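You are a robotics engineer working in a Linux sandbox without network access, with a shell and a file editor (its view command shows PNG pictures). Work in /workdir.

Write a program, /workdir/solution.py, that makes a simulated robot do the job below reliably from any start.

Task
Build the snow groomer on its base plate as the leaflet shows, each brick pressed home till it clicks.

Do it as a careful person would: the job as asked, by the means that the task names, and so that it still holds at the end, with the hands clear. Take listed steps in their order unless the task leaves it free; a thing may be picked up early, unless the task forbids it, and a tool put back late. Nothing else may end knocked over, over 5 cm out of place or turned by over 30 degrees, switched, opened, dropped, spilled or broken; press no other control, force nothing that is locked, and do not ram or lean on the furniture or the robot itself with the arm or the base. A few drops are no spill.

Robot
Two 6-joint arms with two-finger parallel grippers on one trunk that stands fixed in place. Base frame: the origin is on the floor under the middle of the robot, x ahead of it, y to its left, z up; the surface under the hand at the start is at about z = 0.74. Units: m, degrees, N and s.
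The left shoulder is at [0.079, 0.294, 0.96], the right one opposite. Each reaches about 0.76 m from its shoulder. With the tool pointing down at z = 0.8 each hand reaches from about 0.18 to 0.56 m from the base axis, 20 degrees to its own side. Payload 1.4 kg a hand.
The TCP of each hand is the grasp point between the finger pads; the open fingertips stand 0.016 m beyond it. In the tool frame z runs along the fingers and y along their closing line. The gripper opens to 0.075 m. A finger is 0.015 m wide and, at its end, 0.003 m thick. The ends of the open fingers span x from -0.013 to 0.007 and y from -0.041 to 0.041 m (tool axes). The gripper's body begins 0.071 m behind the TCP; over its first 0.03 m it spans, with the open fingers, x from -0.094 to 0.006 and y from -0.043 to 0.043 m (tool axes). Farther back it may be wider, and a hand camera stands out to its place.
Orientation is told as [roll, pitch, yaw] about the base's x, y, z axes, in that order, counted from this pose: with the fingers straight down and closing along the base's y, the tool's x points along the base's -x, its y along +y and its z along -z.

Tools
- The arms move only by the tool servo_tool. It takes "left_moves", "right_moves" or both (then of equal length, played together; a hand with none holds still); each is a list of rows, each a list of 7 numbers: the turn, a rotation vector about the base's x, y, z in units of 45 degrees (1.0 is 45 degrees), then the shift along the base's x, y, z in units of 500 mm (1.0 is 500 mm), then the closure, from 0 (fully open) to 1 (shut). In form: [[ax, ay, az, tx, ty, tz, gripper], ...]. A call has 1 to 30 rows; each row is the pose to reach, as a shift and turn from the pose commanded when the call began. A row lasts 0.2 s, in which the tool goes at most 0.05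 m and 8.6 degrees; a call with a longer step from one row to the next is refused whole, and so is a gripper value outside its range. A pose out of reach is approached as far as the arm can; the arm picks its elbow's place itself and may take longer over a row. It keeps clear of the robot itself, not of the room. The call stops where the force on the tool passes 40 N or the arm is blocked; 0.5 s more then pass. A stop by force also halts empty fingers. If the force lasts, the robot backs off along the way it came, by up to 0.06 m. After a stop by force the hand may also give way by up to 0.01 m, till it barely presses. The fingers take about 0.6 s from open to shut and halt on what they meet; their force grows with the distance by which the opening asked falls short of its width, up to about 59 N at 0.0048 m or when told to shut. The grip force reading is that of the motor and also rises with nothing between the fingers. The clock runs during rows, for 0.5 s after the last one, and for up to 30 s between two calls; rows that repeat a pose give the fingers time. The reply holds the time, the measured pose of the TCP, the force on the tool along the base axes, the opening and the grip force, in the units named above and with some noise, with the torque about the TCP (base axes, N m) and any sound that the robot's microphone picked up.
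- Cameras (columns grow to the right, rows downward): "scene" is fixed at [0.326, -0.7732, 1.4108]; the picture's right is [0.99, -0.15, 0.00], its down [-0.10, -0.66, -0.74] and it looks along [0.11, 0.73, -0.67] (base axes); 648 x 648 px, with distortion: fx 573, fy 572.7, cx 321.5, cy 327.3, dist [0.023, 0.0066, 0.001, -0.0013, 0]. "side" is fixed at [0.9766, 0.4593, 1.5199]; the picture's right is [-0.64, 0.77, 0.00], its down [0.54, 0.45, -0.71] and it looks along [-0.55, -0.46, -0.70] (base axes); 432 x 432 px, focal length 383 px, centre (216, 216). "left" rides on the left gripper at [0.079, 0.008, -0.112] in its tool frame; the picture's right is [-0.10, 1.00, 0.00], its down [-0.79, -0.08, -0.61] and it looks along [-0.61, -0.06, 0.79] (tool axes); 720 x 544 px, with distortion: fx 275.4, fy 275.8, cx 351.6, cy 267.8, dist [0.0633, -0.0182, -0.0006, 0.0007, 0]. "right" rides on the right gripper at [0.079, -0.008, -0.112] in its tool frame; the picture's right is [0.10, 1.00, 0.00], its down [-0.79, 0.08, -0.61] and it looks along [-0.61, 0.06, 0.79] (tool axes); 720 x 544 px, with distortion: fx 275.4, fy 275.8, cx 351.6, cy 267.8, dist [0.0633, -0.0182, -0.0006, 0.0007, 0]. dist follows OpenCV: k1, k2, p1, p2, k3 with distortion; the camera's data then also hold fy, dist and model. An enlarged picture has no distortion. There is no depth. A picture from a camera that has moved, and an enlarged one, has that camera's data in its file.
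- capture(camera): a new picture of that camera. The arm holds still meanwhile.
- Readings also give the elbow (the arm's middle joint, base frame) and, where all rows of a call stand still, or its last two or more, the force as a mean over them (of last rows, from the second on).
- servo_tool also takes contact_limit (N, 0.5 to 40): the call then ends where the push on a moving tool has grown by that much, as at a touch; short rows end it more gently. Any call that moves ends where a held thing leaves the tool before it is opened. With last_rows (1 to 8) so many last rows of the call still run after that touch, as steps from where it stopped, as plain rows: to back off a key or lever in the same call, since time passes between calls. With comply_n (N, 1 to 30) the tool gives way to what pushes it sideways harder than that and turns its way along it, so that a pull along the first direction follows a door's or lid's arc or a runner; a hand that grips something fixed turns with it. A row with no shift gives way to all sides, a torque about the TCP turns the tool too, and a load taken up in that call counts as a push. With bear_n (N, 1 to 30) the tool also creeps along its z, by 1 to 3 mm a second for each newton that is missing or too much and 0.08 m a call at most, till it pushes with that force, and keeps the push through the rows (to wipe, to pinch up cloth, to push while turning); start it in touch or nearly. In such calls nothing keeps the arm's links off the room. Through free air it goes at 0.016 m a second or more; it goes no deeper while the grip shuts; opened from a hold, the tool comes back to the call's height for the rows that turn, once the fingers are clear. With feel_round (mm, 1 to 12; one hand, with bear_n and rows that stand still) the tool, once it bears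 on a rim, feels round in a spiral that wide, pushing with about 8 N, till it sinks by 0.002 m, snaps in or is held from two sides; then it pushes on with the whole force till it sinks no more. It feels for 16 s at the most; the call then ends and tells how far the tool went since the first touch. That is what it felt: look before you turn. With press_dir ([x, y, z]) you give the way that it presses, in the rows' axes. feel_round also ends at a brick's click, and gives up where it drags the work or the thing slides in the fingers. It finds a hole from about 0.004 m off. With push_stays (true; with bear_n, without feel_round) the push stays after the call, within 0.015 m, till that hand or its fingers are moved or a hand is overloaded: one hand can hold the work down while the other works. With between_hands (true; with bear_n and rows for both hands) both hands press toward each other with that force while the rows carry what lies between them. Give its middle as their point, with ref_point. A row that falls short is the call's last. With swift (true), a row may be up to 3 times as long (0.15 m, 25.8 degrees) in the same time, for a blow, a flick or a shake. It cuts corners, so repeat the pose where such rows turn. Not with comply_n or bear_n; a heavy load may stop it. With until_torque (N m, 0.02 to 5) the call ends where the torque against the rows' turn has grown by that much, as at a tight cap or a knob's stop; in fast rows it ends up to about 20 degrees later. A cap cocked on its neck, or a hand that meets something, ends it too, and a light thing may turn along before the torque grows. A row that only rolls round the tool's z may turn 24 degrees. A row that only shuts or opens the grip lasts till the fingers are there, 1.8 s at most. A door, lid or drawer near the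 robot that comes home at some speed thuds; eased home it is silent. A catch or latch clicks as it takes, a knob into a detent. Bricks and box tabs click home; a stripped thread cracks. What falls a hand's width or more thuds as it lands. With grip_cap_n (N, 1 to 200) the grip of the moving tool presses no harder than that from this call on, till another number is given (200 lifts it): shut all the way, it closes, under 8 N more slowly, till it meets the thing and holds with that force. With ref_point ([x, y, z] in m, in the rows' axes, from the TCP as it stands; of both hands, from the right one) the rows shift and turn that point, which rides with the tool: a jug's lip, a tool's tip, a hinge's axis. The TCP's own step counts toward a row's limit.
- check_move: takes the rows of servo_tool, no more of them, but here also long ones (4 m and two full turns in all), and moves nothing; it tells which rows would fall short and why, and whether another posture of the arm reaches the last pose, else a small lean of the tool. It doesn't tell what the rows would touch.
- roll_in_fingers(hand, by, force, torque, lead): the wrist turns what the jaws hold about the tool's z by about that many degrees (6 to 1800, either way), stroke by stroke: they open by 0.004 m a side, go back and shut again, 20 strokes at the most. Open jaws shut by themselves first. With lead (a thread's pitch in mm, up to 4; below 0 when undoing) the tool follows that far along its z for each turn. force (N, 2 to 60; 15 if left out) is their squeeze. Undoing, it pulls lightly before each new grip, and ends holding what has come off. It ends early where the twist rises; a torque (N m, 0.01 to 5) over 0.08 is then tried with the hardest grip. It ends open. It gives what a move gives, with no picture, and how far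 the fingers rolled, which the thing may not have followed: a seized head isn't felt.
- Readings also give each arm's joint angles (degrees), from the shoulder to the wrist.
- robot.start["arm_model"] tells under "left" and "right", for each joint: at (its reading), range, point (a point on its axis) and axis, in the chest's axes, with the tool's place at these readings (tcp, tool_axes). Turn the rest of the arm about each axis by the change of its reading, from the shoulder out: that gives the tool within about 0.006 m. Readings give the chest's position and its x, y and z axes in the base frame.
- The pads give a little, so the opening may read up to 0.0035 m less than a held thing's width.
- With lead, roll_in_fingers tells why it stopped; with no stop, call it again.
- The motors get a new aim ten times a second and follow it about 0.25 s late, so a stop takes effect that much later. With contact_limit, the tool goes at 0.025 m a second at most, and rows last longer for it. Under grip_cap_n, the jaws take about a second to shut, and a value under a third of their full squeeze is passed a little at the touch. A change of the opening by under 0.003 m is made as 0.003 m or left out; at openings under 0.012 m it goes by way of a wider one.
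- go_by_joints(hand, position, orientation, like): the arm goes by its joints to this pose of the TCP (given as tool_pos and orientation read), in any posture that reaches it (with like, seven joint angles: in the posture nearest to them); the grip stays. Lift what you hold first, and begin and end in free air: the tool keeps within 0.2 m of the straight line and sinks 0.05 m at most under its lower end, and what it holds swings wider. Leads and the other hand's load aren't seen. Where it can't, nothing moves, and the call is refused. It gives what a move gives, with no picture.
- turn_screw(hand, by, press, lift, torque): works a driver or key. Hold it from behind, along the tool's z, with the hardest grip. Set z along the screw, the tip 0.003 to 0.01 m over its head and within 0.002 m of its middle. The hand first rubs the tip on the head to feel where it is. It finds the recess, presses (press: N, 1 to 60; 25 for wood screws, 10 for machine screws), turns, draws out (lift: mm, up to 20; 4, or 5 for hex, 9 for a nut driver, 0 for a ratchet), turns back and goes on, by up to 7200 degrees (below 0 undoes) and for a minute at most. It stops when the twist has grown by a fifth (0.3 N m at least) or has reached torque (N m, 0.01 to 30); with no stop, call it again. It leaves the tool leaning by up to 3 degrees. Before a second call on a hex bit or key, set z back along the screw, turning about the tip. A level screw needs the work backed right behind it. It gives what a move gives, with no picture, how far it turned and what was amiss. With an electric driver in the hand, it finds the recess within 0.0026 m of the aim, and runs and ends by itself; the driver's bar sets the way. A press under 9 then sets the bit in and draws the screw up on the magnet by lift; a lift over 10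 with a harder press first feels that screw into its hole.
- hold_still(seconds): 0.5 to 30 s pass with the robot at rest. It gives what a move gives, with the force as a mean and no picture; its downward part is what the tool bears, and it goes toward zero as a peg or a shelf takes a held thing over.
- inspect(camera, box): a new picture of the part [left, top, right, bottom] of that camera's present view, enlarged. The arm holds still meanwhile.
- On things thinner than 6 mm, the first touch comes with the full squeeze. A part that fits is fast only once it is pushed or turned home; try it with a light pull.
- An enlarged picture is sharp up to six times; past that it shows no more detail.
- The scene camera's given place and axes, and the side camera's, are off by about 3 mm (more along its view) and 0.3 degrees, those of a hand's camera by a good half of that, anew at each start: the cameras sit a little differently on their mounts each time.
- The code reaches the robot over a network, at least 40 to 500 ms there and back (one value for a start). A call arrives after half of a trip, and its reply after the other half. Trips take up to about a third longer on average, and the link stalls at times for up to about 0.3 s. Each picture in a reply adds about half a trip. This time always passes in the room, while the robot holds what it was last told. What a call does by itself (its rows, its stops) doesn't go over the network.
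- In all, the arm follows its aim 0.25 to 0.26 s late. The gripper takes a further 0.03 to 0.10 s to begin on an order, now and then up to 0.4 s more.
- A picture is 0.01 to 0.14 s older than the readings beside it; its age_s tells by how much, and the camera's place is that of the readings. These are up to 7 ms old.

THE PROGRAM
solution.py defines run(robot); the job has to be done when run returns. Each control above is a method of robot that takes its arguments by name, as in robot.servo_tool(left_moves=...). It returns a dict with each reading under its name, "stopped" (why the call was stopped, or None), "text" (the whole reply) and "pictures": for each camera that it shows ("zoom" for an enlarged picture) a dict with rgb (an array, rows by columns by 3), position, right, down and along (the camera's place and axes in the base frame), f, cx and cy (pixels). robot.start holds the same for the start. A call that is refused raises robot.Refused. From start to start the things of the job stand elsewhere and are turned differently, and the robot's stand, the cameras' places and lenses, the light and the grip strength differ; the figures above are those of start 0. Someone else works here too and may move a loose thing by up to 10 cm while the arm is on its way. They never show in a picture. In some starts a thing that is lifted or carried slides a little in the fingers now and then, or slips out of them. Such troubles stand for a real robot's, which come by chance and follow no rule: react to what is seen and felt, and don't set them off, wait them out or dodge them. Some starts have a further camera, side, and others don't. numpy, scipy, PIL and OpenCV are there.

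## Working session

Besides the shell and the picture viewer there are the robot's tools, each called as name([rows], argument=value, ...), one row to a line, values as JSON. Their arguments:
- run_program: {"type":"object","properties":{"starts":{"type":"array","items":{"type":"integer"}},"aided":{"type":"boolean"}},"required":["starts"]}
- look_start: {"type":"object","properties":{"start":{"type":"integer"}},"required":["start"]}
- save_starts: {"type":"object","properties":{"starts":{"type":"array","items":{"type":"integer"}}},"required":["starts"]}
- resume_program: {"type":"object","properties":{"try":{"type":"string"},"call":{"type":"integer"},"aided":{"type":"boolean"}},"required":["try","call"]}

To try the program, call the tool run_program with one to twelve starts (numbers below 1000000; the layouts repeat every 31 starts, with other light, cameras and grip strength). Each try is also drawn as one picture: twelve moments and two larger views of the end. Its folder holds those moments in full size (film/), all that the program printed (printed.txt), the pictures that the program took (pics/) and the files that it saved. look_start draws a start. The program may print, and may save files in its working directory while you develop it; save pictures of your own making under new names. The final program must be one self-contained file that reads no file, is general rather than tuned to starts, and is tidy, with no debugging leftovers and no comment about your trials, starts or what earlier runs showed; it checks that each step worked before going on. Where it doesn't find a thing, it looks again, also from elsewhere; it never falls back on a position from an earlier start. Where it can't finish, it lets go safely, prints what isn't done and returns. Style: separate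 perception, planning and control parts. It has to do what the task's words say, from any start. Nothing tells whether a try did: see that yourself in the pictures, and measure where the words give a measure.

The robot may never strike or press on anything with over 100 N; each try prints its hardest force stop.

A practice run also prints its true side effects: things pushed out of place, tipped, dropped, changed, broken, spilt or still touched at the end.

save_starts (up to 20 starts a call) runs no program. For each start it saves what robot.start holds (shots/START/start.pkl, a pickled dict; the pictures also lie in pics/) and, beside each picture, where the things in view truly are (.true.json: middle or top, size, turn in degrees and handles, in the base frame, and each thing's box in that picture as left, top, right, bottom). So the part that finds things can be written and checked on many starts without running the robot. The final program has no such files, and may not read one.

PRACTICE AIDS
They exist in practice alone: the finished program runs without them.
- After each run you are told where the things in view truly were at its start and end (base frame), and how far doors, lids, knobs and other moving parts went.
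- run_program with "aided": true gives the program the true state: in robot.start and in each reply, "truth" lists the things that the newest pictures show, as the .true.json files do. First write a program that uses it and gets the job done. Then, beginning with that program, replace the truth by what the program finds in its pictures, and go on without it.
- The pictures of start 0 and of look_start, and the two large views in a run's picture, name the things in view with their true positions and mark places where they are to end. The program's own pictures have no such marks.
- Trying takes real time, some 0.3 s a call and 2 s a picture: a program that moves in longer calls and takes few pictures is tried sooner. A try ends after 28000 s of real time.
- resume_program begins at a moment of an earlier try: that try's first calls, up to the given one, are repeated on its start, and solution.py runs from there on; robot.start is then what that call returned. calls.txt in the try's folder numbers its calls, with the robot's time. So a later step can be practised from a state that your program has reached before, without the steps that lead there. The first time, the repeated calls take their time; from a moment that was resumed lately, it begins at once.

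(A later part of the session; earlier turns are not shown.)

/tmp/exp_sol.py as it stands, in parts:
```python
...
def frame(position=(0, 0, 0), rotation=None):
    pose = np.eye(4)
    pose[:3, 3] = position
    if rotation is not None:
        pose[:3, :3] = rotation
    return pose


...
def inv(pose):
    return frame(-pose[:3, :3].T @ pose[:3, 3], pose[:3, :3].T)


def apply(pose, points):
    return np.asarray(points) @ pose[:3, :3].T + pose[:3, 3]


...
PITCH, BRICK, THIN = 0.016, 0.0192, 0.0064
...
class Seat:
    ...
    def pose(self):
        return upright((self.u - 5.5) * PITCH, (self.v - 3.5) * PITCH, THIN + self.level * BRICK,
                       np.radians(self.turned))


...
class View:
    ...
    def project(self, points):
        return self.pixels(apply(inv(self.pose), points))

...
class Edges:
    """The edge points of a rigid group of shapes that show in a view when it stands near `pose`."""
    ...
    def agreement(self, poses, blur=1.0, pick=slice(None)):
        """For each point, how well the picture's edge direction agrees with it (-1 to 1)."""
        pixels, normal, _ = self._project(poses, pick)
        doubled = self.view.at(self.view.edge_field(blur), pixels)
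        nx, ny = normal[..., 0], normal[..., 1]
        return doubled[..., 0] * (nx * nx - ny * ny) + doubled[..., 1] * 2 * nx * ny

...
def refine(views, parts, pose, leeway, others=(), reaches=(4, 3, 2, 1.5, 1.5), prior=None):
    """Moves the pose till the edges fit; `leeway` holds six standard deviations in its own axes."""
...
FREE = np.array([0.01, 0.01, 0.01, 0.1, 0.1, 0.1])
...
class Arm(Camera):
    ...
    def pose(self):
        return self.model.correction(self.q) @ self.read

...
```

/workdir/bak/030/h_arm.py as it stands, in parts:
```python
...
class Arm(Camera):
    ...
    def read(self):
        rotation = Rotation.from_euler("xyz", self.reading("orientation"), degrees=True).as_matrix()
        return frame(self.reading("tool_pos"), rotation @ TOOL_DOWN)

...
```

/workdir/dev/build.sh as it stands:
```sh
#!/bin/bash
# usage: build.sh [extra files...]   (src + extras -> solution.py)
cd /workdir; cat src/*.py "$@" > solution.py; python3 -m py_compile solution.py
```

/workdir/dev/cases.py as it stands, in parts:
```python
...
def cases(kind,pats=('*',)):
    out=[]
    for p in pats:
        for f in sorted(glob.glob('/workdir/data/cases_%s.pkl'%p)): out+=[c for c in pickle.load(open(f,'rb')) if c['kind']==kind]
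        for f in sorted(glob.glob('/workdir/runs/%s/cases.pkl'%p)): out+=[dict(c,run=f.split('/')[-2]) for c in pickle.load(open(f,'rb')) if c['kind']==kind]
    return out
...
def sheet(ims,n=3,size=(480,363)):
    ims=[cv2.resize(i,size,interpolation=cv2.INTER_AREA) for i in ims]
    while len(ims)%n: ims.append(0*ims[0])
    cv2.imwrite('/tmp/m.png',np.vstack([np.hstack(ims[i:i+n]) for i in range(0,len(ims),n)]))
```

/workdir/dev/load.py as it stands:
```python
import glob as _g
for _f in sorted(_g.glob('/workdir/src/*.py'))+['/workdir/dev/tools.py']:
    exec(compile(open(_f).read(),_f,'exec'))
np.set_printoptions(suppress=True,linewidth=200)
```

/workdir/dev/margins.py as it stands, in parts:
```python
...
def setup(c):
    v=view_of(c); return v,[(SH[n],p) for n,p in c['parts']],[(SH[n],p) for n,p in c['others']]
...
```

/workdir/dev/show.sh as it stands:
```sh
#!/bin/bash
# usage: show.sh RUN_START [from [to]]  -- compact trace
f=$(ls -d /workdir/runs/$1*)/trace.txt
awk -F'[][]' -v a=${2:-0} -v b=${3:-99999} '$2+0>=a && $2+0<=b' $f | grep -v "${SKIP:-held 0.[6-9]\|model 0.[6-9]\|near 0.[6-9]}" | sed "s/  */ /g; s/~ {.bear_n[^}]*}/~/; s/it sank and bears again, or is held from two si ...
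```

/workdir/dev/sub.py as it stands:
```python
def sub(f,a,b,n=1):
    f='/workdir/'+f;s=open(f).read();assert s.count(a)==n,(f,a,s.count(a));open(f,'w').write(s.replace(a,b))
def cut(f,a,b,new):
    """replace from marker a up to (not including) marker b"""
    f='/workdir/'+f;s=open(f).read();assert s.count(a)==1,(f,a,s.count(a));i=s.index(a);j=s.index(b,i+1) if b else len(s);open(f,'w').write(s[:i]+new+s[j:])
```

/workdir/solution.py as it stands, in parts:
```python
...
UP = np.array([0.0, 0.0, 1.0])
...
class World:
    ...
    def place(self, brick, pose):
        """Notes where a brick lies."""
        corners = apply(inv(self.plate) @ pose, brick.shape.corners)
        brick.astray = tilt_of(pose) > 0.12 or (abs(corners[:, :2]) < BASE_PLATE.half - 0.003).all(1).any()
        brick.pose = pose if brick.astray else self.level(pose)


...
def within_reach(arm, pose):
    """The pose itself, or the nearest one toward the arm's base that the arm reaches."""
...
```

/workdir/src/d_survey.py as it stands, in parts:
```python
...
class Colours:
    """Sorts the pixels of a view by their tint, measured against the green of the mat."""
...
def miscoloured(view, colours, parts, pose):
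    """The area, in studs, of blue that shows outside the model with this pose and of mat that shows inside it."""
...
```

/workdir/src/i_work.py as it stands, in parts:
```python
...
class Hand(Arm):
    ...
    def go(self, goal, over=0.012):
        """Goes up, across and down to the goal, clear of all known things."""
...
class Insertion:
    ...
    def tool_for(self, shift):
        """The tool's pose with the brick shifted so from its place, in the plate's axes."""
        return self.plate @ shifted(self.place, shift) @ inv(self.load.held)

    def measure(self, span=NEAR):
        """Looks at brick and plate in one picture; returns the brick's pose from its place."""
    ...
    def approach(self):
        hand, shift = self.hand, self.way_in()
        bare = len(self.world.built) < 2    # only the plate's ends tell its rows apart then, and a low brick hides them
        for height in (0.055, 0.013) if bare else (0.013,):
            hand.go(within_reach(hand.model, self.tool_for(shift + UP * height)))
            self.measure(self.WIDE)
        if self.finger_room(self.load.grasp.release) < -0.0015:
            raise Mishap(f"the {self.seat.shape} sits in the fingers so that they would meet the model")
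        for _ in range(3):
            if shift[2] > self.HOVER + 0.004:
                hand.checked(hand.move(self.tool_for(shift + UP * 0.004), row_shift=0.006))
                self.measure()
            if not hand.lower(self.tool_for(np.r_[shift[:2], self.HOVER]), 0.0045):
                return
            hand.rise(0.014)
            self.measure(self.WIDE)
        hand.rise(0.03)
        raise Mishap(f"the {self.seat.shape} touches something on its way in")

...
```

run_program(starts=[208,210,211,212,213,214,215,216])

```text
start 208: the program ran to its end; ended at 1205 s after 709 calls; force stops 0; side effects: none; picture: runs/054_start208/film.png
truly, at the start (base frame, m): light blue base plate middle [0.477, -0.065, 0.745], turned -91.0 degrees; yellow two-by-four sloped brick middle [0.586, -0.362, 0.752], turned 5.0 degrees; grey two-by-four brick middle [0.611, 0.254, 0.752], turned 21.0 degrees; black two-by-two sloped brick middle [0.37, -0.334, 0.752], turned 152.0 degrees; black two-by-two sloped brick middle [0.599, -0.139, 0.752], turned -85.0 degrees; black two-by-four brick middle [0.338, -0.104, 0.752], turned -96.0 degrees; black two-by-four brick middle [0.36, 0.12, 0.752], turned 60.0 degrees; red two-by-six brick middle [0.437, 0.366, 0.752], turned 132.0 degrees; yellow one-by-two brick middle [0.433, 0.183, 0.752], turned 154.0 degrees; yellow one-by-two brick middle [0.473, 0.102, 0.752], turned -124.0 degrees; red two-by-six brick middle [0.419, -0.257, 0.752], turned -165.0 degrees; white two-by-four brick middle [0.332, 0.026, 0.752], turned 141.0 degrees; red two-by-four sloped brick middle [0.503, -0.261, 0.752], turned 177.0 degrees; red two-by-four building plate middle [0.322, -0.182, 0.745], turned 159.0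 degrees; orange round brick middle [0.381, 0.463, 0.752], turned 61.0 degrees; grey round brick middle [0.305, 0.199, 0.752], turned -131.0 degrees
truly, at the end (base frame, m): light blue base plate middle [0.446, -0.121, 0.745], turned -89.0 degrees; yellow two-by-four sloped brick middle [0.447, -0.201, 0.758], turned -89.0 degrees; grey two-by-four brick middle [0.445, -0.041, 0.758], turned 1.0 degrees; black two-by-two sloped brick middle [0.414, -0.153, 0.758], turned -89.0 degrees; black two-by-two sloped brick middle [0.478, -0.152, 0.758], turned -89.0 degrees; black two-by-four brick middle [0.413, -0.105, 0.758], turned -89.0 degrees; black two-by-four brick middle [0.477, -0.104, 0.758], turned 91.0 degrees; red two-by-six brick middle [0.445, -0.089, 0.777], turned -179.0 degrees; yellow one-by-two brick middle [0.478, -0.144, 0.777], turned -179.0 degrees; yellow one-by-two brick middle [0.414, -0.145, 0.777], turned -179.0 degrees; red two-by-six brick middle [0.446, -0.121, 0.777], turned -179.0 degrees; white two-by-four brick middle [0.446, -0.121, 0.796], turned 1.0 degrees; red two-by-four sloped brick middle [0.445, -0.089, 0.797], turned 91.0 degrees; red two-by-four building plate middle [0.446, -0.121, 0.809], turned -179.0 degrees; orange round brick middle [0.446, -0.121, 0.822], turned 1.0 degrees; grey round brick middle [0.421, -0.097, 0.816], turned 156.0 degrees
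the yellow 1x2 brick slipped out of the left hand
the right hand touched something on its way down

start 210: the program ran to its end; ended at 1456 s after 723 calls; force stops 0; side effects: none; picture: runs/054_start210/film.png
truly, at the start (base frame, m): light blue base plate middle [0.594, -0.045, 0.745], turned -24.0 degrees; yellow two-by-four sloped brick middle [0.768, -0.321, 0.752], turned -123.0 degrees; grey two-by-four brick middle [0.446, 0.242, 0.752], turned -102.0 degrees; black two-by-two sloped brick middle [0.501, -0.258, 0.752], turned -58.0 degrees; black two-by-two sloped brick middle [0.563, -0.177, 0.752], turned 180.0 degrees; black two-by-four brick middle [0.637, -0.258, 0.752], turned 49.0 degrees; black two-by-four brick middle [0.398, 0.107, 0.752], turned -99.0 degrees; red two-by-six brick middle [0.69, 0.315, 0.752], turned -140.0 degrees; yellow one-by-two brick middle [0.481, 0.086, 0.752], turned -158.0 degrees; yellow one-by-two brick middle [0.657, 0.221, 0.752], turned 120.0 degrees; red two-by-six brick middle [0.426, -0.043, 0.752], turned -62.0 degrees; white two-by-four brick middle [0.506, 0.209, 0.752], turned -93.0 degrees; red two-by-four sloped brick middle [0.469, -0.192, 0.752], turned -88.0 degrees; red two-by-four building plate middle [0.437, -0.444, 0.745], turned 14.0 degrees; orange round brick middle [0.538, 0.331, 0.752], turned -60.0 degrees; grey round brick middle [0.41, 0.357, 0.752], turned 41.0 degrees
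truly, at the end (base frame, m): light blue base plate middle [0.508, 0.187, 0.745], turned -89.0 degrees; yellow two-by-four sloped brick middle [0.509, 0.107, 0.758], turned -89.0 degrees; grey two-by-four brick middle [0.507, 0.267, 0.758], turned -179.0 degrees; black two-by-two sloped brick middle [0.54, 0.156, 0.758], turned -89.0 degrees; black two-by-two sloped brick middle [0.476, 0.155, 0.758], turned -89.0 degrees; black two-by-four brick middle [0.54, 0.204, 0.758], turned 91.0 degrees; black two-by-four brick middle [0.476, 0.203, 0.758], turned -89.0 degrees; red two-by-six brick middle [0.508, 0.219, 0.777], turned -179.0 degrees; yellow one-by-two brick middle [0.476, 0.163, 0.777], turned -179.0 degrees; yellow one-by-two brick middle [0.54, 0.164, 0.777], turned -179.0 degrees; red two-by-six brick middle [0.508, 0.187, 0.777], turned 1.0 degrees; white two-by-four brick middle [0.508, 0.187, 0.797], turned -179.0 degrees; red two-by-four sloped brick middle [0.508, 0.219, 0.797], turned 91.0 degrees; red two-by-four building plate middle [0.508, 0.187, 0.809], turned -179.0 degrees; orange round brick middle [0.508, 0.187, 0.822], turned -89.0 degrees; grey round brick middle [0.484, 0.211, 0.816], turned -49.0 degrees
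the yellow 2x4 slope slipped out of the right hand

start 211: the program ran to its end; ended at 1018 s after 617 calls; force stops 0; side effects: none; picture: runs/054_start211/film.png
truly, at the start (base frame, m): light blue base plate middle [0.536, -0.107, 0.745], turned 162.0 degrees; yellow two-by-four sloped brick middle [0.558, -0.26, 0.752], turned -43.0 degrees; grey two-by-four brick middle [0.347, 0.359, 0.752], turned 82.0 degrees; black two-by-two sloped brick middle [0.644, -0.408, 0.752], turned 7.0 degrees; black two-by-two sloped brick middle [0.561, -0.336, 0.752], turned 180.0 degrees; black two-by-four brick middle [0.481, -0.487, 0.752], turned 136.0 degrees; black two-by-four brick middle [0.367, 0.204, 0.752], turned 149.0 degrees; red two-by-six brick middle [0.545, 0.102, 0.752], turned -159.0 degrees; yellow one-by-two brick middle [0.457, 0.214, 0.752], turned -122.0 degrees; yellow one-by-two brick middle [0.39, -0.099, 0.752], turned 76.0 degrees; red two-by-six brick middle [0.352, -0.232, 0.752], turned -141.0 degrees; white two-by-four brick middle [0.393, 0.084, 0.752], turned -145.0 degrees; red two-by-four sloped brick middle [0.51, -0.565, 0.752], turned -92.0 degrees; red two-by-four building plate middle [0.407, -0.37, 0.745], turned 142.0 degrees; orange round brick middle [0.37, 0.279, 0.752], turned -108.0 degrees; grey round brick middle [0.636, 0.151, 0.752], turned 91.0 degrees
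truly, at the end (base frame, m): light blue base plate middle [0.439, -0.092, 0.745], turned 137.0 degrees; yellow two-by-four sloped brick middle [0.498, -0.147, 0.758], turned -43.0 degrees; grey two-by-four brick middle [0.381, -0.037, 0.758], turned 47.0 degrees; black two-by-two sloped brick middle [0.485, -0.091, 0.758], turned -43.0 degrees; black two-by-two sloped brick middle [0.441, -0.137, 0.758], turned -43.0 degrees; black two-by-four brick middle [0.406, -0.104, 0.758], turned 137.0 degrees; black two-by-four brick middle [0.45, -0.058, 0.758], turned 137.0 degrees; red two-by-six brick middle [0.416, -0.07, 0.777], turned -133.0 degrees; yellow one-by-two brick middle [0.479, -0.085, 0.777], turned -134.0 degrees; yellow one-by-two brick middle [0.435, -0.132, 0.777], turned 46.0 degrees; red two-by-six brick middle [0.439, -0.092, 0.777], turned -133.0 degrees; white two-by-four brick middle [0.439, -0.092, 0.796], turned -133.0 degrees; red two-by-four sloped brick middle [0.416, -0.07, 0.797], turned 137.0 degrees; red two-by-four building plate middle [0.439, -0.092, 0.809], turned -133.0 degrees; orange round brick middle [0.439, -0.092, 0.822], turned -133.0 degrees; grey round brick middle [0.406, -0.093, 0.816], turned 83.0 degrees
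the red 2x6 brick isn't where it was
the orange round brick slipped out of the left hand

start 212: the program ran to its end; ended at 1100 s after 715 calls; force stops 0; side effects: none; picture: runs/054_start212/film.png
truly, at the start (base frame, m): light blue base plate middle [0.444, -0.087, 0.745], turned -5.0 degrees; yellow two-by-four sloped brick middle [0.485, -0.546, 0.752], turned 26.0 degrees; grey two-by-four brick middle [0.54, 0.107, 0.752], turned 24.0 degrees; black two-by-two sloped brick middle [0.527, -0.26, 0.752], turned 154.0 degrees; black two-by-two sloped brick middle [0.415, -0.491, 0.752], turned -1.0 degrees; black two-by-four brick middle [0.603, -0.223, 0.752], turned -6.0 degrees; black two-by-four brick middle [0.67, -0.085, 0.752], turned 12.0 degrees; red two-by-six brick middle [0.675, 0.273, 0.752], turned 52.0 degrees; yellow one-by-two brick middle [0.399, 0.226, 0.752], turned 62.0 degrees; yellow one-by-two brick middle [0.487, 0.018, 0.752], turned 148.0 degrees; red two-by-six brick middle [0.491, -0.424, 0.752], turned 53.0 degrees; white two-by-four brick middle [0.422, 0.095, 0.752], turned -103.0 degrees; red two-by-four sloped brick middle [0.397, -0.219, 0.752], turned 124.0 degrees; red two-by-four building plate middle [0.585, -0.45, 0.745], turned 168.0 degrees; orange round brick middle [0.596, 0.014, 0.752], turned -31.0 degrees; grey round brick middle [0.356, 0.048, 0.752], turned -148.0 degrees
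truly, at the end (base frame, m): light blue base plate middle [0.43, -0.088, 0.745], turned -4.0 degrees; yellow two-by-four sloped brick middle [0.35, -0.082, 0.758], turned 176.0 degrees; grey two-by-four brick middle [0.509, -0.093, 0.758], turned 86.0 degrees; black two-by-two sloped brick middle [0.4, -0.053, 0.758], turned 176.0 degrees; black two-by-two sloped brick middle [0.395, -0.117, 0.758], turned 176.0 degrees; black two-by-four brick middle [0.448, -0.057, 0.758], turned -4.0 degrees; black two-by-four brick middle [0.443, -0.121, 0.758], turned -4.0 degrees; red two-by-six brick middle [0.461, -0.09, 0.777], turned 86.0 degrees; yellow one-by-two brick middle [0.404, -0.118, 0.777], turned 86.0 degrees; yellow one-by-two brick middle [0.408, -0.054, 0.777], turned 86.0 degrees; red two-by-six brick middle [0.43, -0.088, 0.777], turned 86.0 degrees; white two-by-four brick middle [0.43, -0.088, 0.797], turned -94.0 degrees; red two-by-four sloped brick middle [0.461, -0.09, 0.797], turned -4.0 degrees; red two-by-four building plate middle [0.43, -0.088, 0.809], turned -94.0 degrees; orange round brick middle [0.43, -0.088, 0.822], turned -94.0 degrees; grey round brick middle [0.455, -0.066, 0.816], turned -149.0 degrees

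start 213: the program ran to its end; ended at 1350 s after 784 calls; force stops 0; side effects: none; picture: runs/054_start213/film.png
truly, at the start (base frame, m): light blue base plate middle [0.623, -0.004, 0.745], turned 94.0 degrees; yellow two-by-four sloped brick middle [0.591, -0.513, 0.752], turned 39.0 degrees; grey two-by-four brick middle [0.406, 0.404, 0.752], turned -116.0 degrees; black two-by-two sloped brick middle [0.36, -0.232, 0.752], turned -82.0 degrees; black two-by-two sloped brick middle [0.462, -0.047, 0.752], turned 73.0 degrees; black two-by-four brick middle [0.739, -0.427, 0.752], turned 139.0 degrees; black two-by-four brick middle [0.454, 0.077, 0.752], turned -180.0 degrees; red two-by-six brick middle [0.633, 0.167, 0.752], turned 154.0 degrees; yellow one-by-two brick middle [0.383, 0.171, 0.752], turned 29.0 degrees; yellow one-by-two brick middle [0.418, 0.026, 0.752], turned 134.0 degrees; red two-by-six brick middle [0.463, -0.203, 0.752], turned -20.0 degrees; white two-by-four brick middle [0.577, 0.268, 0.752], turned -3.0 degrees; red two-by-four sloped brick middle [0.504, -0.118, 0.752], turned -36.0 degrees; red two-by-four building plate middle [0.486, -0.32, 0.745], turned -74.0 degrees; orange round brick middle [0.433, 0.224, 0.752], turned 1.0 degrees; grey round brick middle [0.522, 0.336, 0.752], turned -18.0 degrees
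truly, at the end (base frame, m): light blue base plate middle [0.481, -0.144, 0.745], turned 91.0 degrees; yellow two-by-four sloped brick middle [0.48, -0.064, 0.758], turned 91.0 degrees; grey two-by-four brick middle [0.482, -0.224, 0.758], turned -179.0 degrees; black two-by-two sloped brick middle [0.512, -0.112, 0.758], turned 91.0 degrees; black two-by-two sloped brick middle [0.448, -0.112, 0.758], turned 91.0 degrees; black two-by-four brick middle [0.449, -0.16, 0.758], turned 91.0 degrees; black two-by-four brick middle [0.513, -0.16, 0.758], turned -89.0 degrees; red two-by-six brick middle [0.481, -0.176, 0.777], turned 1.0 degrees; yellow one-by-two brick middle [0.449, -0.12, 0.777], turned -179.0 degrees; yellow one-by-two brick middle [0.513, -0.119, 0.777], turned -179.0 degrees; red two-by-six brick middle [0.481, -0.144, 0.777], turned 1.0 degrees; white two-by-four brick middle [0.481, -0.144, 0.797], turned 1.0 degrees; red two-by-four sloped brick middle [0.481, -0.176, 0.797], turned -89.0 degrees; red two-by-four building plate middle [0.481, -0.144, 0.809], turned 1.0 degrees; orange round brick middle [0.481, -0.144, 0.822], turned -179.0 degrees; grey round brick middle [0.505, -0.168, 0.816], turned 68.0 degrees
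the red 2x4 slope slipped out of the right hand

start 214: the program ran to its end; ended at 1487 s after 743 calls; force stops 0; side effects: none; picture: runs/054_start214/film.png
truly, at the start (base frame, m): light blue base plate middle [0.6, -0.056, 0.745], turned -92.0 degrees; yellow two-by-four sloped brick middle [0.423, -0.279, 0.752], turned 8.0 degrees; grey two-by-four brick middle [0.595, 0.092, 0.752], turned 29.0 degrees; black two-by-two sloped brick middle [0.4, -0.141, 0.752], turned -3.0 degrees; black two-by-two sloped brick middle [0.466, -0.396, 0.752], turned -144.0 degrees; black two-by-four brick middle [0.569, -0.222, 0.752], turned 119.0 degrees; black two-by-four brick middle [0.631, 0.389, 0.752], turned 44.0 degrees; red two-by-six brick middle [0.69, 0.179, 0.752], turned -22.0 degrees; yellow one-by-two brick middle [0.566, 0.195, 0.752], turned -90.0 degrees; yellow one-by-two brick middle [0.493, 0.008, 0.752], turned -24.0 degrees; red two-by-six brick middle [0.421, 0.12, 0.752], turned -67.0 degrees; white two-by-four brick middle [0.471, 0.498, 0.752], turned -48.0 degrees; red two-by-four sloped brick middle [0.494, -0.175, 0.752], turned 172.0 degrees; red two-by-four building plate middle [0.663, -0.277, 0.745], turned -135.0 degrees; orange round brick middle [0.437, 0.382, 0.752], turned 123.0 degrees; grey round brick middle [0.534, 0.257, 0.752], turned 75.0 degrees
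truly, at the end (base frame, m): light blue base plate middle [0.43, -0.088, 0.745], turned -76.0 degrees; yellow two-by-four sloped brick middle [0.411, -0.01, 0.758], turned 104.0 degrees; grey two-by-four brick middle [0.449, -0.166, 0.758], turned -166.0 degrees; black two-by-two sloped brick middle [0.453, -0.049, 0.758], turned 104.0 degrees; black two-by-two sloped brick middle [0.391, -0.065, 0.758], turned 104.0 degrees; black two-by-four brick middle [0.465, -0.096, 0.758], turned -76.0 degrees; black two-by-four brick middle [0.403, -0.111, 0.758], turned -76.0 degrees; red two-by-six brick middle [0.438, -0.119, 0.777], turned 14.0 degrees; yellow one-by-two brick middle [0.393, -0.072, 0.777], turned -166.0 degrees; yellow one-by-two brick middle [0.455, -0.057, 0.777], turned -166.0 degrees; red two-by-six brick middle [0.43, -0.088, 0.777], turned 14.0 degrees; white two-by-four brick middle [0.43, -0.088, 0.796], turned -166.0 degrees; red two-by-four sloped brick middle [0.438, -0.119, 0.797], turned -76.0 degrees; red two-by-four building plate middle [0.43, -0.088, 0.809], turned 14.0 degrees; orange round brick middle [0.43, -0.088, 0.822], turned 14.0 degrees; grey round brick middle [0.459, -0.106, 0.816], turned 5.0 degrees
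the right hand doesn't reach far enough

start 215: the program ran to its end; ended at 1674 s after 865 calls; force stops 1, the hardest at 40 N; side effects: none; picture: runs/054_start215/film.png
truly, at the start (base frame, m): light blue base plate middle [0.625, -0.04, 0.745], turned -151.0 degrees; yellow two-by-four sloped brick middle [0.702, -0.386, 0.752], turned 24.0 degrees; grey two-by-four brick middle [0.521, 0.111, 0.752], turned -169.0 degrees; black two-by-two sloped brick middle [0.469, -0.468, 0.752], turned -17.0 degrees; black two-by-two sloped brick middle [0.501, -0.314, 0.752], turned -89.0 degrees; black two-by-four brick middle [0.604, -0.533, 0.752], turned 58.0 degrees; black two-by-four brick middle [0.478, 0.232, 0.752], turned -92.0 degrees; red two-by-six brick middle [0.58, 0.424, 0.752], turned 119.0 degrees; yellow one-by-two brick middle [0.753, 0.262, 0.752], turned -12.0 degrees; yellow one-by-two brick middle [0.425, 0.211, 0.752], turned -33.0 degrees; red two-by-six brick middle [0.547, -0.219, 0.752], turned 180.0 degrees; white two-by-four brick middle [0.43, -0.015, 0.752], turned -150.0 degrees; red two-by-four sloped brick middle [0.433, -0.09, 0.752], turned 92.0 degrees; red two-by-four building plate middle [0.727, -0.241, 0.745], turned 114.0 degrees; orange round brick middle [0.674, 0.171, 0.752], turned -82.0 degrees; grey round brick middle [0.461, 0.156, 0.752], turned -63.0 degrees
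truly, at the end (base frame, m): light blue base plate middle [0.48, -0.147, 0.745], turned -94.0 degrees; yellow two-by-four sloped brick middle [0.486, -0.067, 0.758], turned 86.0 degrees; grey two-by-four brick middle [0.475, -0.227, 0.758], turned 176.0 degrees; black two-by-two sloped brick middle [0.451, -0.113, 0.758], turned 86.0 degrees; black two-by-two sloped brick middle [0.514, -0.118, 0.758], turned 86.0 degrees; black two-by-four brick middle [0.511, -0.165, 0.758], turned -94.0 degrees; black two-by-four brick middle [0.447, -0.161, 0.758], turned 86.0 degrees; red two-by-six brick middle [0.478, -0.179, 0.777], turned 176.0 degrees; yellow one-by-two brick middle [0.45, -0.121, 0.777], turned 176.0 degrees; yellow one-by-two brick middle [0.514, -0.125, 0.777], turned 176.0 degrees; red two-by-six brick middle [0.48, -0.147, 0.777], turned -4.0 degrees; white two-by-four brick middle [0.48, -0.147, 0.796], turned 176.0 degrees; red two-by-four sloped brick middle [0.478, -0.179, 0.796], turned -94.0 degrees; red two-by-four building plate middle [0.48, -0.147, 0.809], turned -4.0 degrees; orange round brick middle [0.48, -0.147, 0.822], turned 86.0 degrees; grey round brick middle [0.502, -0.173, 0.816], turned 35.0 degrees

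start 216: the program ran to its end; ended at 1559 s after 851 calls; force stops 15, the hardest at 45 N; side effects: none; picture: runs/054_start216/film.png
truly, at the start (base frame, m): light blue base plate middle [0.573, -0.227, 0.745], turned 32.0 degrees; yellow two-by-four sloped brick middle [0.453, -0.459, 0.752], turned -166.0 degrees; grey two-by-four brick middle [0.533, 0.276, 0.752], turned -160.0 degrees; black two-by-two sloped brick middle [0.408, -0.297, 0.752], turned 11.0 degrees; black two-by-two sloped brick middle [0.424, -0.111, 0.752], turned 15.0 degrees; black two-by-four brick middle [0.382, -0.432, 0.752], turned -110.0 degrees; black two-by-four brick middle [0.491, -0.02, 0.752], turned -137.0 degrees; red two-by-six brick middle [0.576, 0.178, 0.752], turned 121.0 degrees; yellow one-by-two brick middle [0.505, 0.064, 0.752], turned -88.0 degrees; yellow one-by-two brick middle [0.544, 0.386, 0.752], turned -161.0 degrees; red two-by-six brick middle [0.626, -0.451, 0.752], turned -73.0 degrees; white two-by-four brick middle [0.588, 0.011, 0.752], turned 159.0 degrees; red two-by-four sloped brick middle [0.54, -0.509, 0.752], turned 21.0 degrees; red two-by-four building plate middle [0.633, -0.072, 0.745], turned -75.0 degrees; orange round brick middle [0.429, 0.25, 0.752], turned 136.0 degrees; grey round brick middle [0.482, 0.173, 0.752], turned 150.0 degrees
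truly, at the end (base frame, m): light blue base plate middle [0.54, -0.274, 0.745], turned 101.0 degrees; yellow two-by-four sloped brick middle [0.555, -0.352, 0.758], turned -79.0 degrees; grey two-by-four brick middle [0.525, -0.195, 0.758], turned 11.0 degrees; black two-by-two sloped brick middle [0.577, -0.299, 0.758], turned -79.0 degrees; black two-by-two sloped brick middle [0.514, -0.311, 0.758], turned -79.0 degrees; black two-by-four brick middle [0.505, -0.264, 0.758], turned -79.0 degrees; black two-by-four brick middle [0.568, -0.252, 0.758], turned -79.0 degrees; red two-by-six brick middle [0.54, -0.274, 0.777], turned 11.0 degrees; yellow one-by-two brick middle [0.513, -0.304, 0.777], turned -170.0 degrees; yellow one-by-two brick middle [0.576, -0.292, 0.777], turned -169.0 degrees; red two-by-six brick middle [0.534, -0.243, 0.777], turned 11.0 degrees; white two-by-four brick middle [0.54, -0.274, 0.797], turned 11.0 degrees; red two-by-four sloped brick middle [0.534, -0.243, 0.797], turned 101.0 degrees; red two-by-four building plate middle [0.54, -0.274, 0.809], turned -169.0 degrees; orange round brick middle [0.54, -0.274, 0.822], turned 101.0 degrees; grey round brick middle [0.512, -0.255, 0.816], turned 81.0 degrees
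the yellow 1x2 brick isn't where it was
a click wasn't heard; it may have come during a picture, and pressing again has brought no other
```

```bash
cd /workdir; grep -c "OFF BY" runs/054*/trace.txt; grep -n "STEP\|heard\|TAMP\|short\|MISHAP\|PRESUMED\|CAPPED" runs/054_start216/trace.txt | cut -d: -f2- | sed 's/  */ /g' | cut -c1-120 | grep -v "DONE short 0" | head -90
```

```text
runs/054_start208/trace.txt:0
runs/054_start210/trace.txt:0
runs/054_start211/trace.txt:0
runs/054_start212/trace.txt:0
runs/054_start213/trace.txt:0
runs/054_start214/trace.txt:0
runs/054_start215/trace.txt:0
runs/054_start216/trace.txt:0
[54] STEP drag right 10/25t cost 3.7 from [ 0.573 -0.227] to [ 0.51 -0.27] t=116
[82] STEP relay grey 2x4 brick left 10/32 cost 3.7 from [0.534 0.277] to [0.39 0.09] t=166
[99] STEP BUILD grey 2x4 brick right 0/32 cost 0.2 from [0.39 0.089] to [-0.08 0. ] t=198
[125] ~ {} heard: click
[129] STEP BUILD yellow 2x4 slope right 0/64 cost 0.8 from [ 0.456 -0.459] to [0.08 0. ] t=256
[151] ~ {} heard: click
[156] STEP BUILD black 2x2 slope right 0/32 cost 0.2 from [ 0.422 -0.11 ] to [ 0.032 -0.032] t=299
[174] ~ {} heard: click
[177] STEP BUILD black 2x2 slope right 0/32 cost 0.2 from [ 0.409 -0.297] to [0.032 0.032] t=334
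[197] ~ {} heard: click
[201] STEP BUILD black 2x4 brick right 0/32 cost 0.2 from [ 0.384 -0.432] to [-0.016 -0.032] t=370
[224] ~ {} heard: click
[228] STEP BUILD black 2x4 brick right 10/32 cost 1.2 from [ 0.488 -0.018] to [-0.016 0.032] t=413
[253] ~ {} heard: click
[258] STEP relay yellow 1x2 brick left 10/16 cost 3.3 from [0.505 0.064] to [0.45 0.03] t=459
[262] MISHAP the yellow 1x2 brick isn't where it was
[265] STEP BUILD yellow 1x2 brick right 20/32 cost 2.2 from [ 0.508 -0.025] to [ 0.024 -0.032] t=482
[286] ~ {} heard: click
[289] STEP relay yellow 1x2 brick left 0/32 cost 3.7 from [0.545 0.387] to [0.39 0.09] t=520
[305] STEP BUILD yellow 1x2 brick right 0/32 cost 0.0 from [0.39 0.09] to [0.024 0.032] t=552
[341] ~ {} heard: click
[342] ~ {} heard: pop
[345] DONE short 1 q [ 8. 60. 50. 72. 91. -94.]
[345] TAMP right [24. 32. 65.] 0/14t
[350] ~ {} heard: click
[353] short 0
[353] STEP relay red 2x6 brick left 20/32 cost 4.5 from [0.577 0.179] to [0.43 0.03] t=637
[371] STEP BUILD red 2x6 brick right 10/32 cost 0.8 from [0.431 0.029] to [0. 0.] t=671
[408] ~ {} heard: pop
[413] DONE short 2 q [ 5. 48. 70. 46. 92. -8.]
[413] TAMP right [-7. -0. 66.] -10/14t
[425] short 2
[425] TAMP right [ 9. -0. 66.] -10/14t
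[431] ~ {} heard: click
[437] short 1
[437] TAMP right [-0. 39. 66.] 20/14t
[449] short 1
[449] TAMP right [ -0. -40. 65.] 0/14t
[460] short 1
[462] TAMP right [24. 32. 65.] 0/14t
[474] short 1
[474] TAMP right [ 24. -32. 65.] 0/14t
[486] short 1
[486] TAMP right [-24. 32. 47.] 10/14t
[498] short 1
[498] TAMP right [-32. 39. 47.] 20/14t
[510] short 1
[510] TAMP right [-24. -32. 47.] 10/14t
[521] short 1
[521] TAMP right [-32. -24. 47.] 10/14t
[533] short 1
[533] TAMP right [73. -0. 47.] -10/14t
[547] short 1
[547] TAMP right [73. 16. 47.] -10/14t
[559] short 1
[559] TAMP right [-87. -0. 47.] -10/14t
[571] short 1
[571] TAMP right [-71. -0. 47.] -10/14t
[583] short 1
[583] PRESUMED
[583] STEP relay red 2x6 brick right -20/32 cost 9.1 from [ 0.629 -0.448] to [ 0.43 -0.53] t=1046
[599] STEP BUILD red 2x6 brick right 10/25t cost 2.6 from [ 0.432 -0.527] to [-0.032 0. ] t=1075
[633] ~ {} heard: click
[638] STEP relay white 2x4 brick left 35/32 cost 4.7 from [0.585 0.014] to [ 0.49 -0.05] t=1133
[655] STEP BUILD white 2x4 brick right 0/64 cost 0.7 from [ 0.49 -0.05] to [0. 0.] t=1168
[674] ~ {} heard: click
[678] STEP relay red 2x4 plate right 35/64 cost 5.6 from [ 0.631 -0.069] to [ 0.51 -0.05] t=1216
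[694] STEP BUILD red 2x4 plate right 0/64 cost 1.1 from [ 0.509 -0.048] to [0. 0.] t=1247
[715] ~ {} heard: click
[719] STEP BUILD red 2x4 slope right 20/64 cost 3.2 from [ 0.544 -0.508] to [-0.032 0. ] t=1294
[751] ~ {} heard: click
[755] STEP relay grey round brick left 0/16 cost 3.4 from [0.483 0.174] to [0.39 0.09] t=1353
[772] STEP BUILD grey round brick right 0/16 cost 0.2 from [0.39 0.089] to [-0.024 -0.024] t=1392
[807] ~ {} heard: click
[810] STEP relay orange round brick left 0/32 cost 3.9 from [0.431 0.251] to [0.39 0.09] t=1467
[826] STEP BUILD orange round brick right 0/32 cost 0.5 from [0.389 0.09 ] to [0. 0.] t=1499
[845] ~ {} heard: click
```

```bash
cd /workdir; export OMP_NUM_THREADS=1; cat > /tmp/a4.py <<'EOF'
import sys
pats=sys.argv[1:]
__name__='x'
exec(open('/workdir/dev/margins.py').read())
for c in cases('model',pats):
    if not c['load'] or len(c['parts'])>2: continue
    v,parts,others=setup(c); pose=c['fit']
    col=Colours(v,c['guesses'][0][2,3]); E={}
    for u,w in ((0,0),(1,0),(-1,0),(0,1),(0,-1)):
        p=refine([v],parts,pose@frame((u*PITCH,w*PITCH,0)),FREE,others) if u or w else pose
        e=Edges(v,parts,p,others)
        E[u,w]=((e.agreement(p)-0.3)*(1+e.on_body)).sum()-60*miscoloured(v,col,parts,p)
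    print(c['run'],c['i'],'built',len(parts)-1,'h %.0f'%((others[0][1][2,3]-pose[2,3])*1e3),'score %.2f'%c['score'],'margin %.0f'%(E[0,0]-max(x for k,x in E.items() if k!=(0,0))),'moved',((inv(c['guesses'][0])@pose)[:2,3]*1e3).round(1))
EOF
python3 /tmp/a4.py '054*'
```

```text
054_start208 82 built 0 h 69 score 0.80 margin 1026 moved [-0.9 -0.5]
054_start208 84 built 0 h 31 score 0.78 margin 703 moved [-0.1 -0.6]
054_start208 106 built 1 h 70 score 0.78 margin 663 moved [-1.7  0.2]
054_start208 108 built 1 h 29 score 0.78 margin 139 moved [-0.7  0.3]
054_start210 129 built 0 h 74 score 0.86 margin 1054 moved [-1.3 -1.2]
054_start210 131 built 0 h 27 score 0.85 margin 833 moved [0.1 0. ]
054_start210 216 built 1 h 70 score 0.84 margin 482 moved [0.5 2.1]
054_start210 218 built 1 h 30 score 0.80 margin 428 moved [-0.6 -0.4]
054_start211 93 built 0 h 71 score 0.85 margin 1072 moved [ 1.1 -4.5]
054_start211 95 built 0 h 27 score 0.84 margin 833 moved [-0.3 -1.1]
054_start211 121 built 1 h 70 score 0.80 margin 358 moved [0.6 5.1]
054_start211 123 built 1 h 31 score 0.81 margin 123 moved [-1.6  0. ]
054_start212 86 built 0 h 72 score 0.82 margin 613 moved [ 0.9 -1.8]
054_start212 88 built 0 h 28 score 0.82 margin 397 moved [0.5 0.5]
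054_start212 136 built 1 h 71 score 0.79 margin 872 moved [0.5 0.3]
054_start212 138 built 1 h 29 score 0.82 margin 578 moved [ 0.7 -0.8]
054_start213 170 built 0 h 70 score 0.86 margin 1039 moved [1.3 0.8]
054_start213 172 built 0 h 29 score 0.85 margin 860 moved [0.  0.2]
054_start213 218 built 1 h 71 score 0.83 margin 93 moved [ 0.5 -0.6]
054_start213 220 built 1 h 30 score 0.82 margin 50 moved [-0.4  0.1]
054_start214 166 built 0 h 71 score 0.84 margin 1023 moved [ 0.7 -0.4]
054_start214 168 built 0 h 31 score 0.84 margin 916 moved [0.5 0.6]
054_start214 193 built 1 h 72 score 0.81 margin 93 moved [-1.1  0.2]
054_start214 195 built 1 h 25 score 0.79 margin 50 moved [0.2 0. ]
054_start215 130 built 0 h 70 score 0.87 margin 1022 moved [1.2 1.5]
054_start215 132 built 0 h 30 score 0.86 margin 955 moved [1.1 0.6]
054_start215 174 built 1 h 69 score 0.84 margin 97 moved [-2.7 -2.4]
054_start215 176 built 1 h 29 score 0.81 margin 52 moved [-0.1  0.1]
054_start216 113 built 0 h 69 score 0.84 margin 1020 moved [ 0.1 -0.1]
054_start216 115 built 0 h 30 score 0.83 margin 760 moved [0.4 0.2]
054_start216 140 built 1 h 69 score 0.79 margin 856 moved [-0.3 -0.2]
054_start216 142 built 1 h 32 score 0.78 margin 539 moved [-1.1 -0.1]
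```

```bash
cd /workdir; export OMP_NUM_THREADS=1; cat > /tmp/a5.py <<'EOF'
__name__='x'
import sys
exec(open('/workdir/dev/margins.py').read())
ims=[]
for run,i in (('054_start213',218),('054_start214',193),('054_start215',174),('054_start208',106)):
    c=[c for c in cases('model',[run]) if c['i']==i][0]
    v,parts,others=setup(c); im=v.rgb[:,:,::-1].copy(); im[v.hand_mask]//=2
    e=Edges(v,parts,c['fit'],others)
    for x,y in v.project(apply(c['fit'],e.points[e.on_body])): cv2.circle(im,(int(x),int(y)),1,(0,0,255),-1)
    ims.append(im)
sheet(ims,2,(720,544))
EOF
python3 /tmp/a5.py; cp /tmp/m.png view/m.png; SKIP=xxxx dev/show.sh 054_start216 396 432 | grep -v "     n " | cut -c1-110
```

```text
[396] n -3.9 0.0 -0.7 -> 1.6 -0.4 4.1 lead -3.2 -0.4 -1.3 F 4.3
[397] n -3.7 0.0 0.9 -> -0.9 -0.4 3.7 lead -4.4 -0.4 0.0 F 2.3
[398] Et 0.4 0.0 3.5 1.0 -0.1 -0.0 off 0.41 s 0.78 0.72 F 3.9 1.0 2.3
[399] n 3.6 0.0 0.0 -> 0.6 0.7 3.4 lead -1.1 -0.8 0.5 F -0.3
[400] press 18 F 1.3 0.1 20.8 T 0.02 -0.04 -0.04
[401] press 30 F -3.8 0.4 27.2 T -0.1 -0.65 -0.04
[402] press 36 F 2.0 0.1 30.6 T -0.01 0.03 -0.09
[403] press 18 F -3.4 0.2 24.0 T -0.13 -1.0 -0.14
[404] Et 0.1 -0.0 0.5 0.3 -0.3 -0.0 off 0.10 s 0.78 0.74 F -3.4 0.2 24.0
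[405] press 99 F -1.5 -0.1 29.9 T 0.1 0.06 -0.05
[406] press 99 F -4.6 0.1 32.8 T -0.23 -0.47 0.05
[407] press 99 F -3.8 1.0 36.6 T 0.03 -0.16 -0.02
[408] ~ {} heard: pop
[408] press 99 F -7.6 1.0 31.3 T 0.0 -0.8 0.04
[409] ~ {} the force on the tool passed its limit at 41 N (the readings are from after the stop)
[409] press 99 F -5.0 0.4 12.9 T -0.06 -0.79 0.06
[410] Et 0.3 -0.1 -0.0 0.7 -1.0 -0.2 off 0.41 s 0.78 0.73 F -5.0 0.4 12.9
[410] RELEASE full F -5.0 0.4 12.9
[413] model 0.73 5.0 15.5 0.4 0.0 -0.1 2.1
[413] DONE short 2 q [ 5. 48. 70. 46. 92. -8.]
[413] TAMP right [-7. -0. 66.] -10/14t
[415] model 0.76 -2.1 -0.2 -0.1 -0.1 -0.0 0.4
[419] press 18 F -2.4 -0.4 19.5 T 0.18 -0.04 -0.03
[420] press 30 F 0.1 -0.2 27.3 T 0.13 0.02 0.03
[421] press 36 F -1.6 -1.4 34.5 T 0.13 -0.06 0.11
[422] ~ {} the force on the tool passed its limit at 43 N (the readings are from after the stop)
[422] press 46 F -1.9 -0.7 10.1 T 0.0 -0.04 0.01
[423] ease F 0.0 0.5 4.9 T 0.05 0.0 0.02
[425] short 2
[425] TAMP right [ 9. -0. 66.] -10/14t
[427] model 0.76 3.0 -0.3 -0.1 -0.1 0.1 -0.2
[431] ~ {} heard: click
[431] press 18 F -2.8 1.1 16.8 T 0.14 -0.05 0.0
[432] press 30 F -2.1 0.5 26.5 T 0.18 -0.06 0.02
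```

View /workdir/view/m.png

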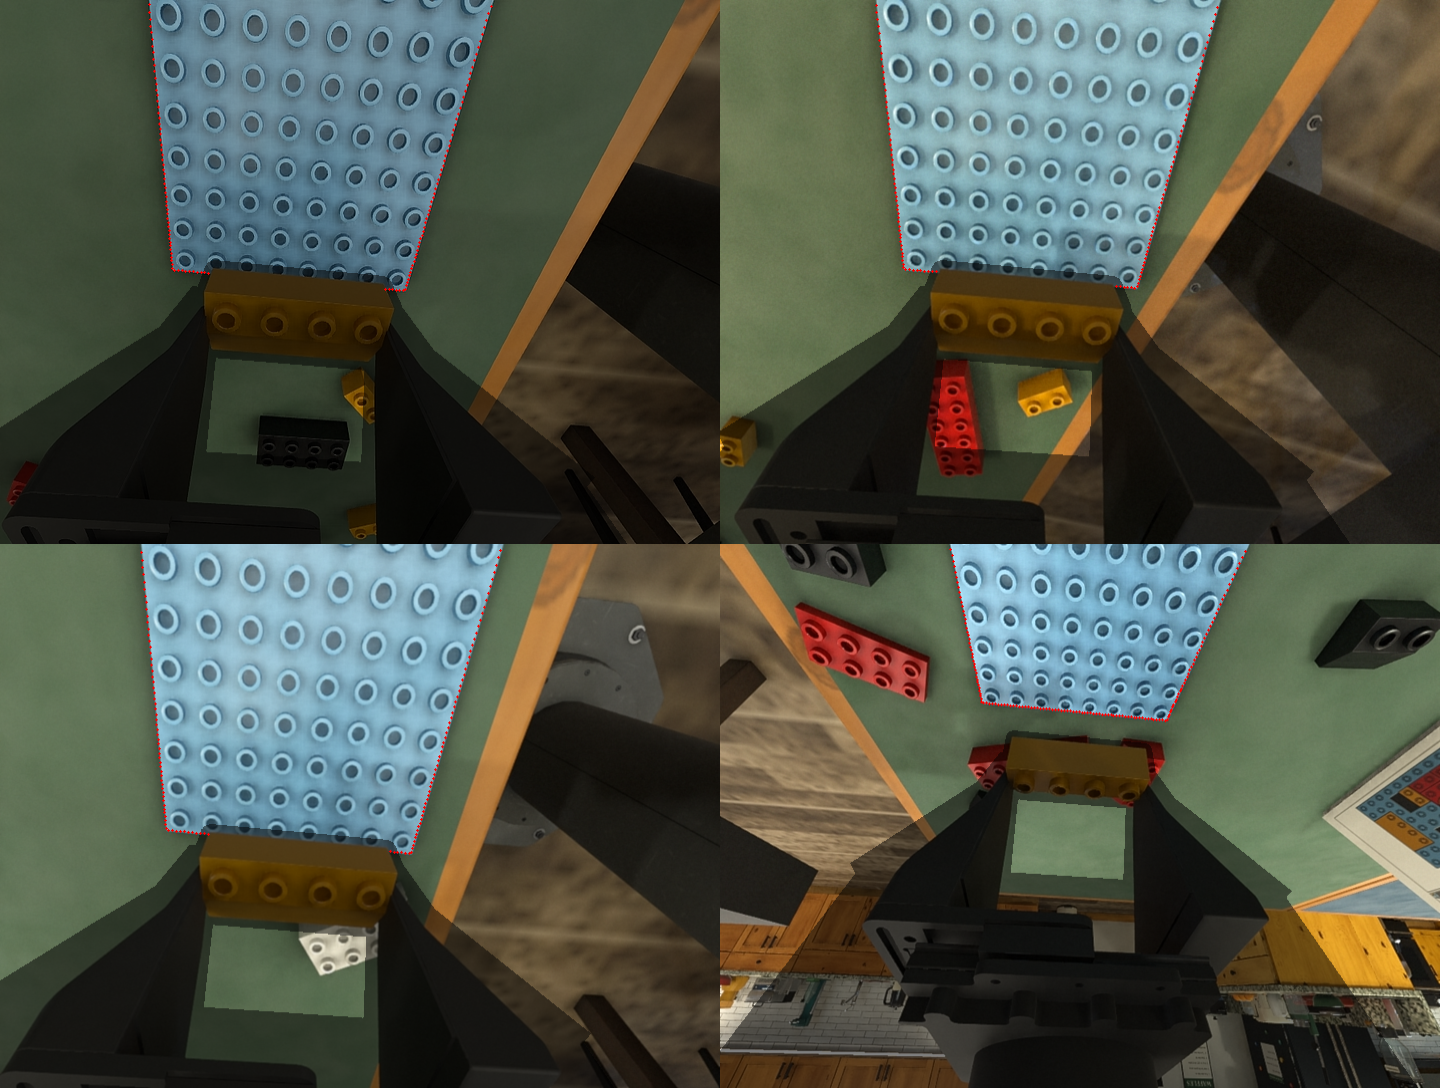

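```bash
cd /workdir; cat > /tmp/e.py <<'EOF'
exec(open('/workdir/dev/sub.py').read())
sub('src/i_work.py','''        bare = len(self.world.built) < 2    # only the plate's ends tell its rows apart then, and a low brick hides them
        for height in (0.055, 0.013) if bare else (0.013,):
            hand.go(within_reach(hand.model, self.tool_for(shift + UP * height)))
            self.measure(self.WIDE)
''','''        if len(self.world.built) < 2:       # only its end tells a bare plate's rows apart, so the brick mustn't hide that
            hand.go(within_reach(hand.model, self.tool_for(self.place[:3, 3] / 4 + UP * 0.06)))
            self.measure(self.WIDE)
        hand.go(self.tool_for(shift + UP * 0.013))
        self.measure(self.WIDE)
''')
EOF
python3 /tmp/e.py; dev/build.sh; python3 dev/unused.py; md5sum solution.py; mkdir -p bak/055; cp src/*.py solution.py bak/055/; grep -n "def approach" -A24 src/i_work.py | cut -d- -f2-
```

```text
undefined set()
lines 3009 over 120: 36 over 130: 3 max 135
2e2de694e8a85616dd2ca1deb63f8995  solution.py
401:    def approach(self):
        hand, shift = self.hand, self.way_in()
        if len(self.world.built) < 2:       # only its end tells a bare plate's rows apart, so the brick mustn't hide that
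            hand.go(within_reach(hand.model, self.tool_for(self.place[:3, 3] / 4 + UP * 0.06)))
            self.measure(self.WIDE)
        hand.go(self.tool_for(shift + UP * 0.013))
        self.measure(self.WIDE)
        if self.finger_room(self.load.grasp.release) < -0.0015:
            raise Mishap(f"the {self.seat.shape} sits in the fingers so that they would meet the model")
        for _ in range(3):
            if shift[2] > self.HOVER + 0.004:
                hand.checked(hand.move(self.tool_for(shift + UP * 0.004), row_shift=0.006))
                self.measure()
            if not hand.lower(self.tool_for(np.r_[shift[:2], self.HOVER]), 0.0045):
                return
            hand.rise(0.014)
            self.measure(self.WIDE)
        hand.rise(0.03)
        raise Mishap(f"the {self.seat.shape} touches something on its way in")

    @property
    def axes(self):
        """The ways out from the arm's base, across the arm, and up."""
        out = unit(np.r_[self.brick[:2, 3] - self.hand.model.base, 0])
        return np.array([out, np.cross(UP, out), UP])
```

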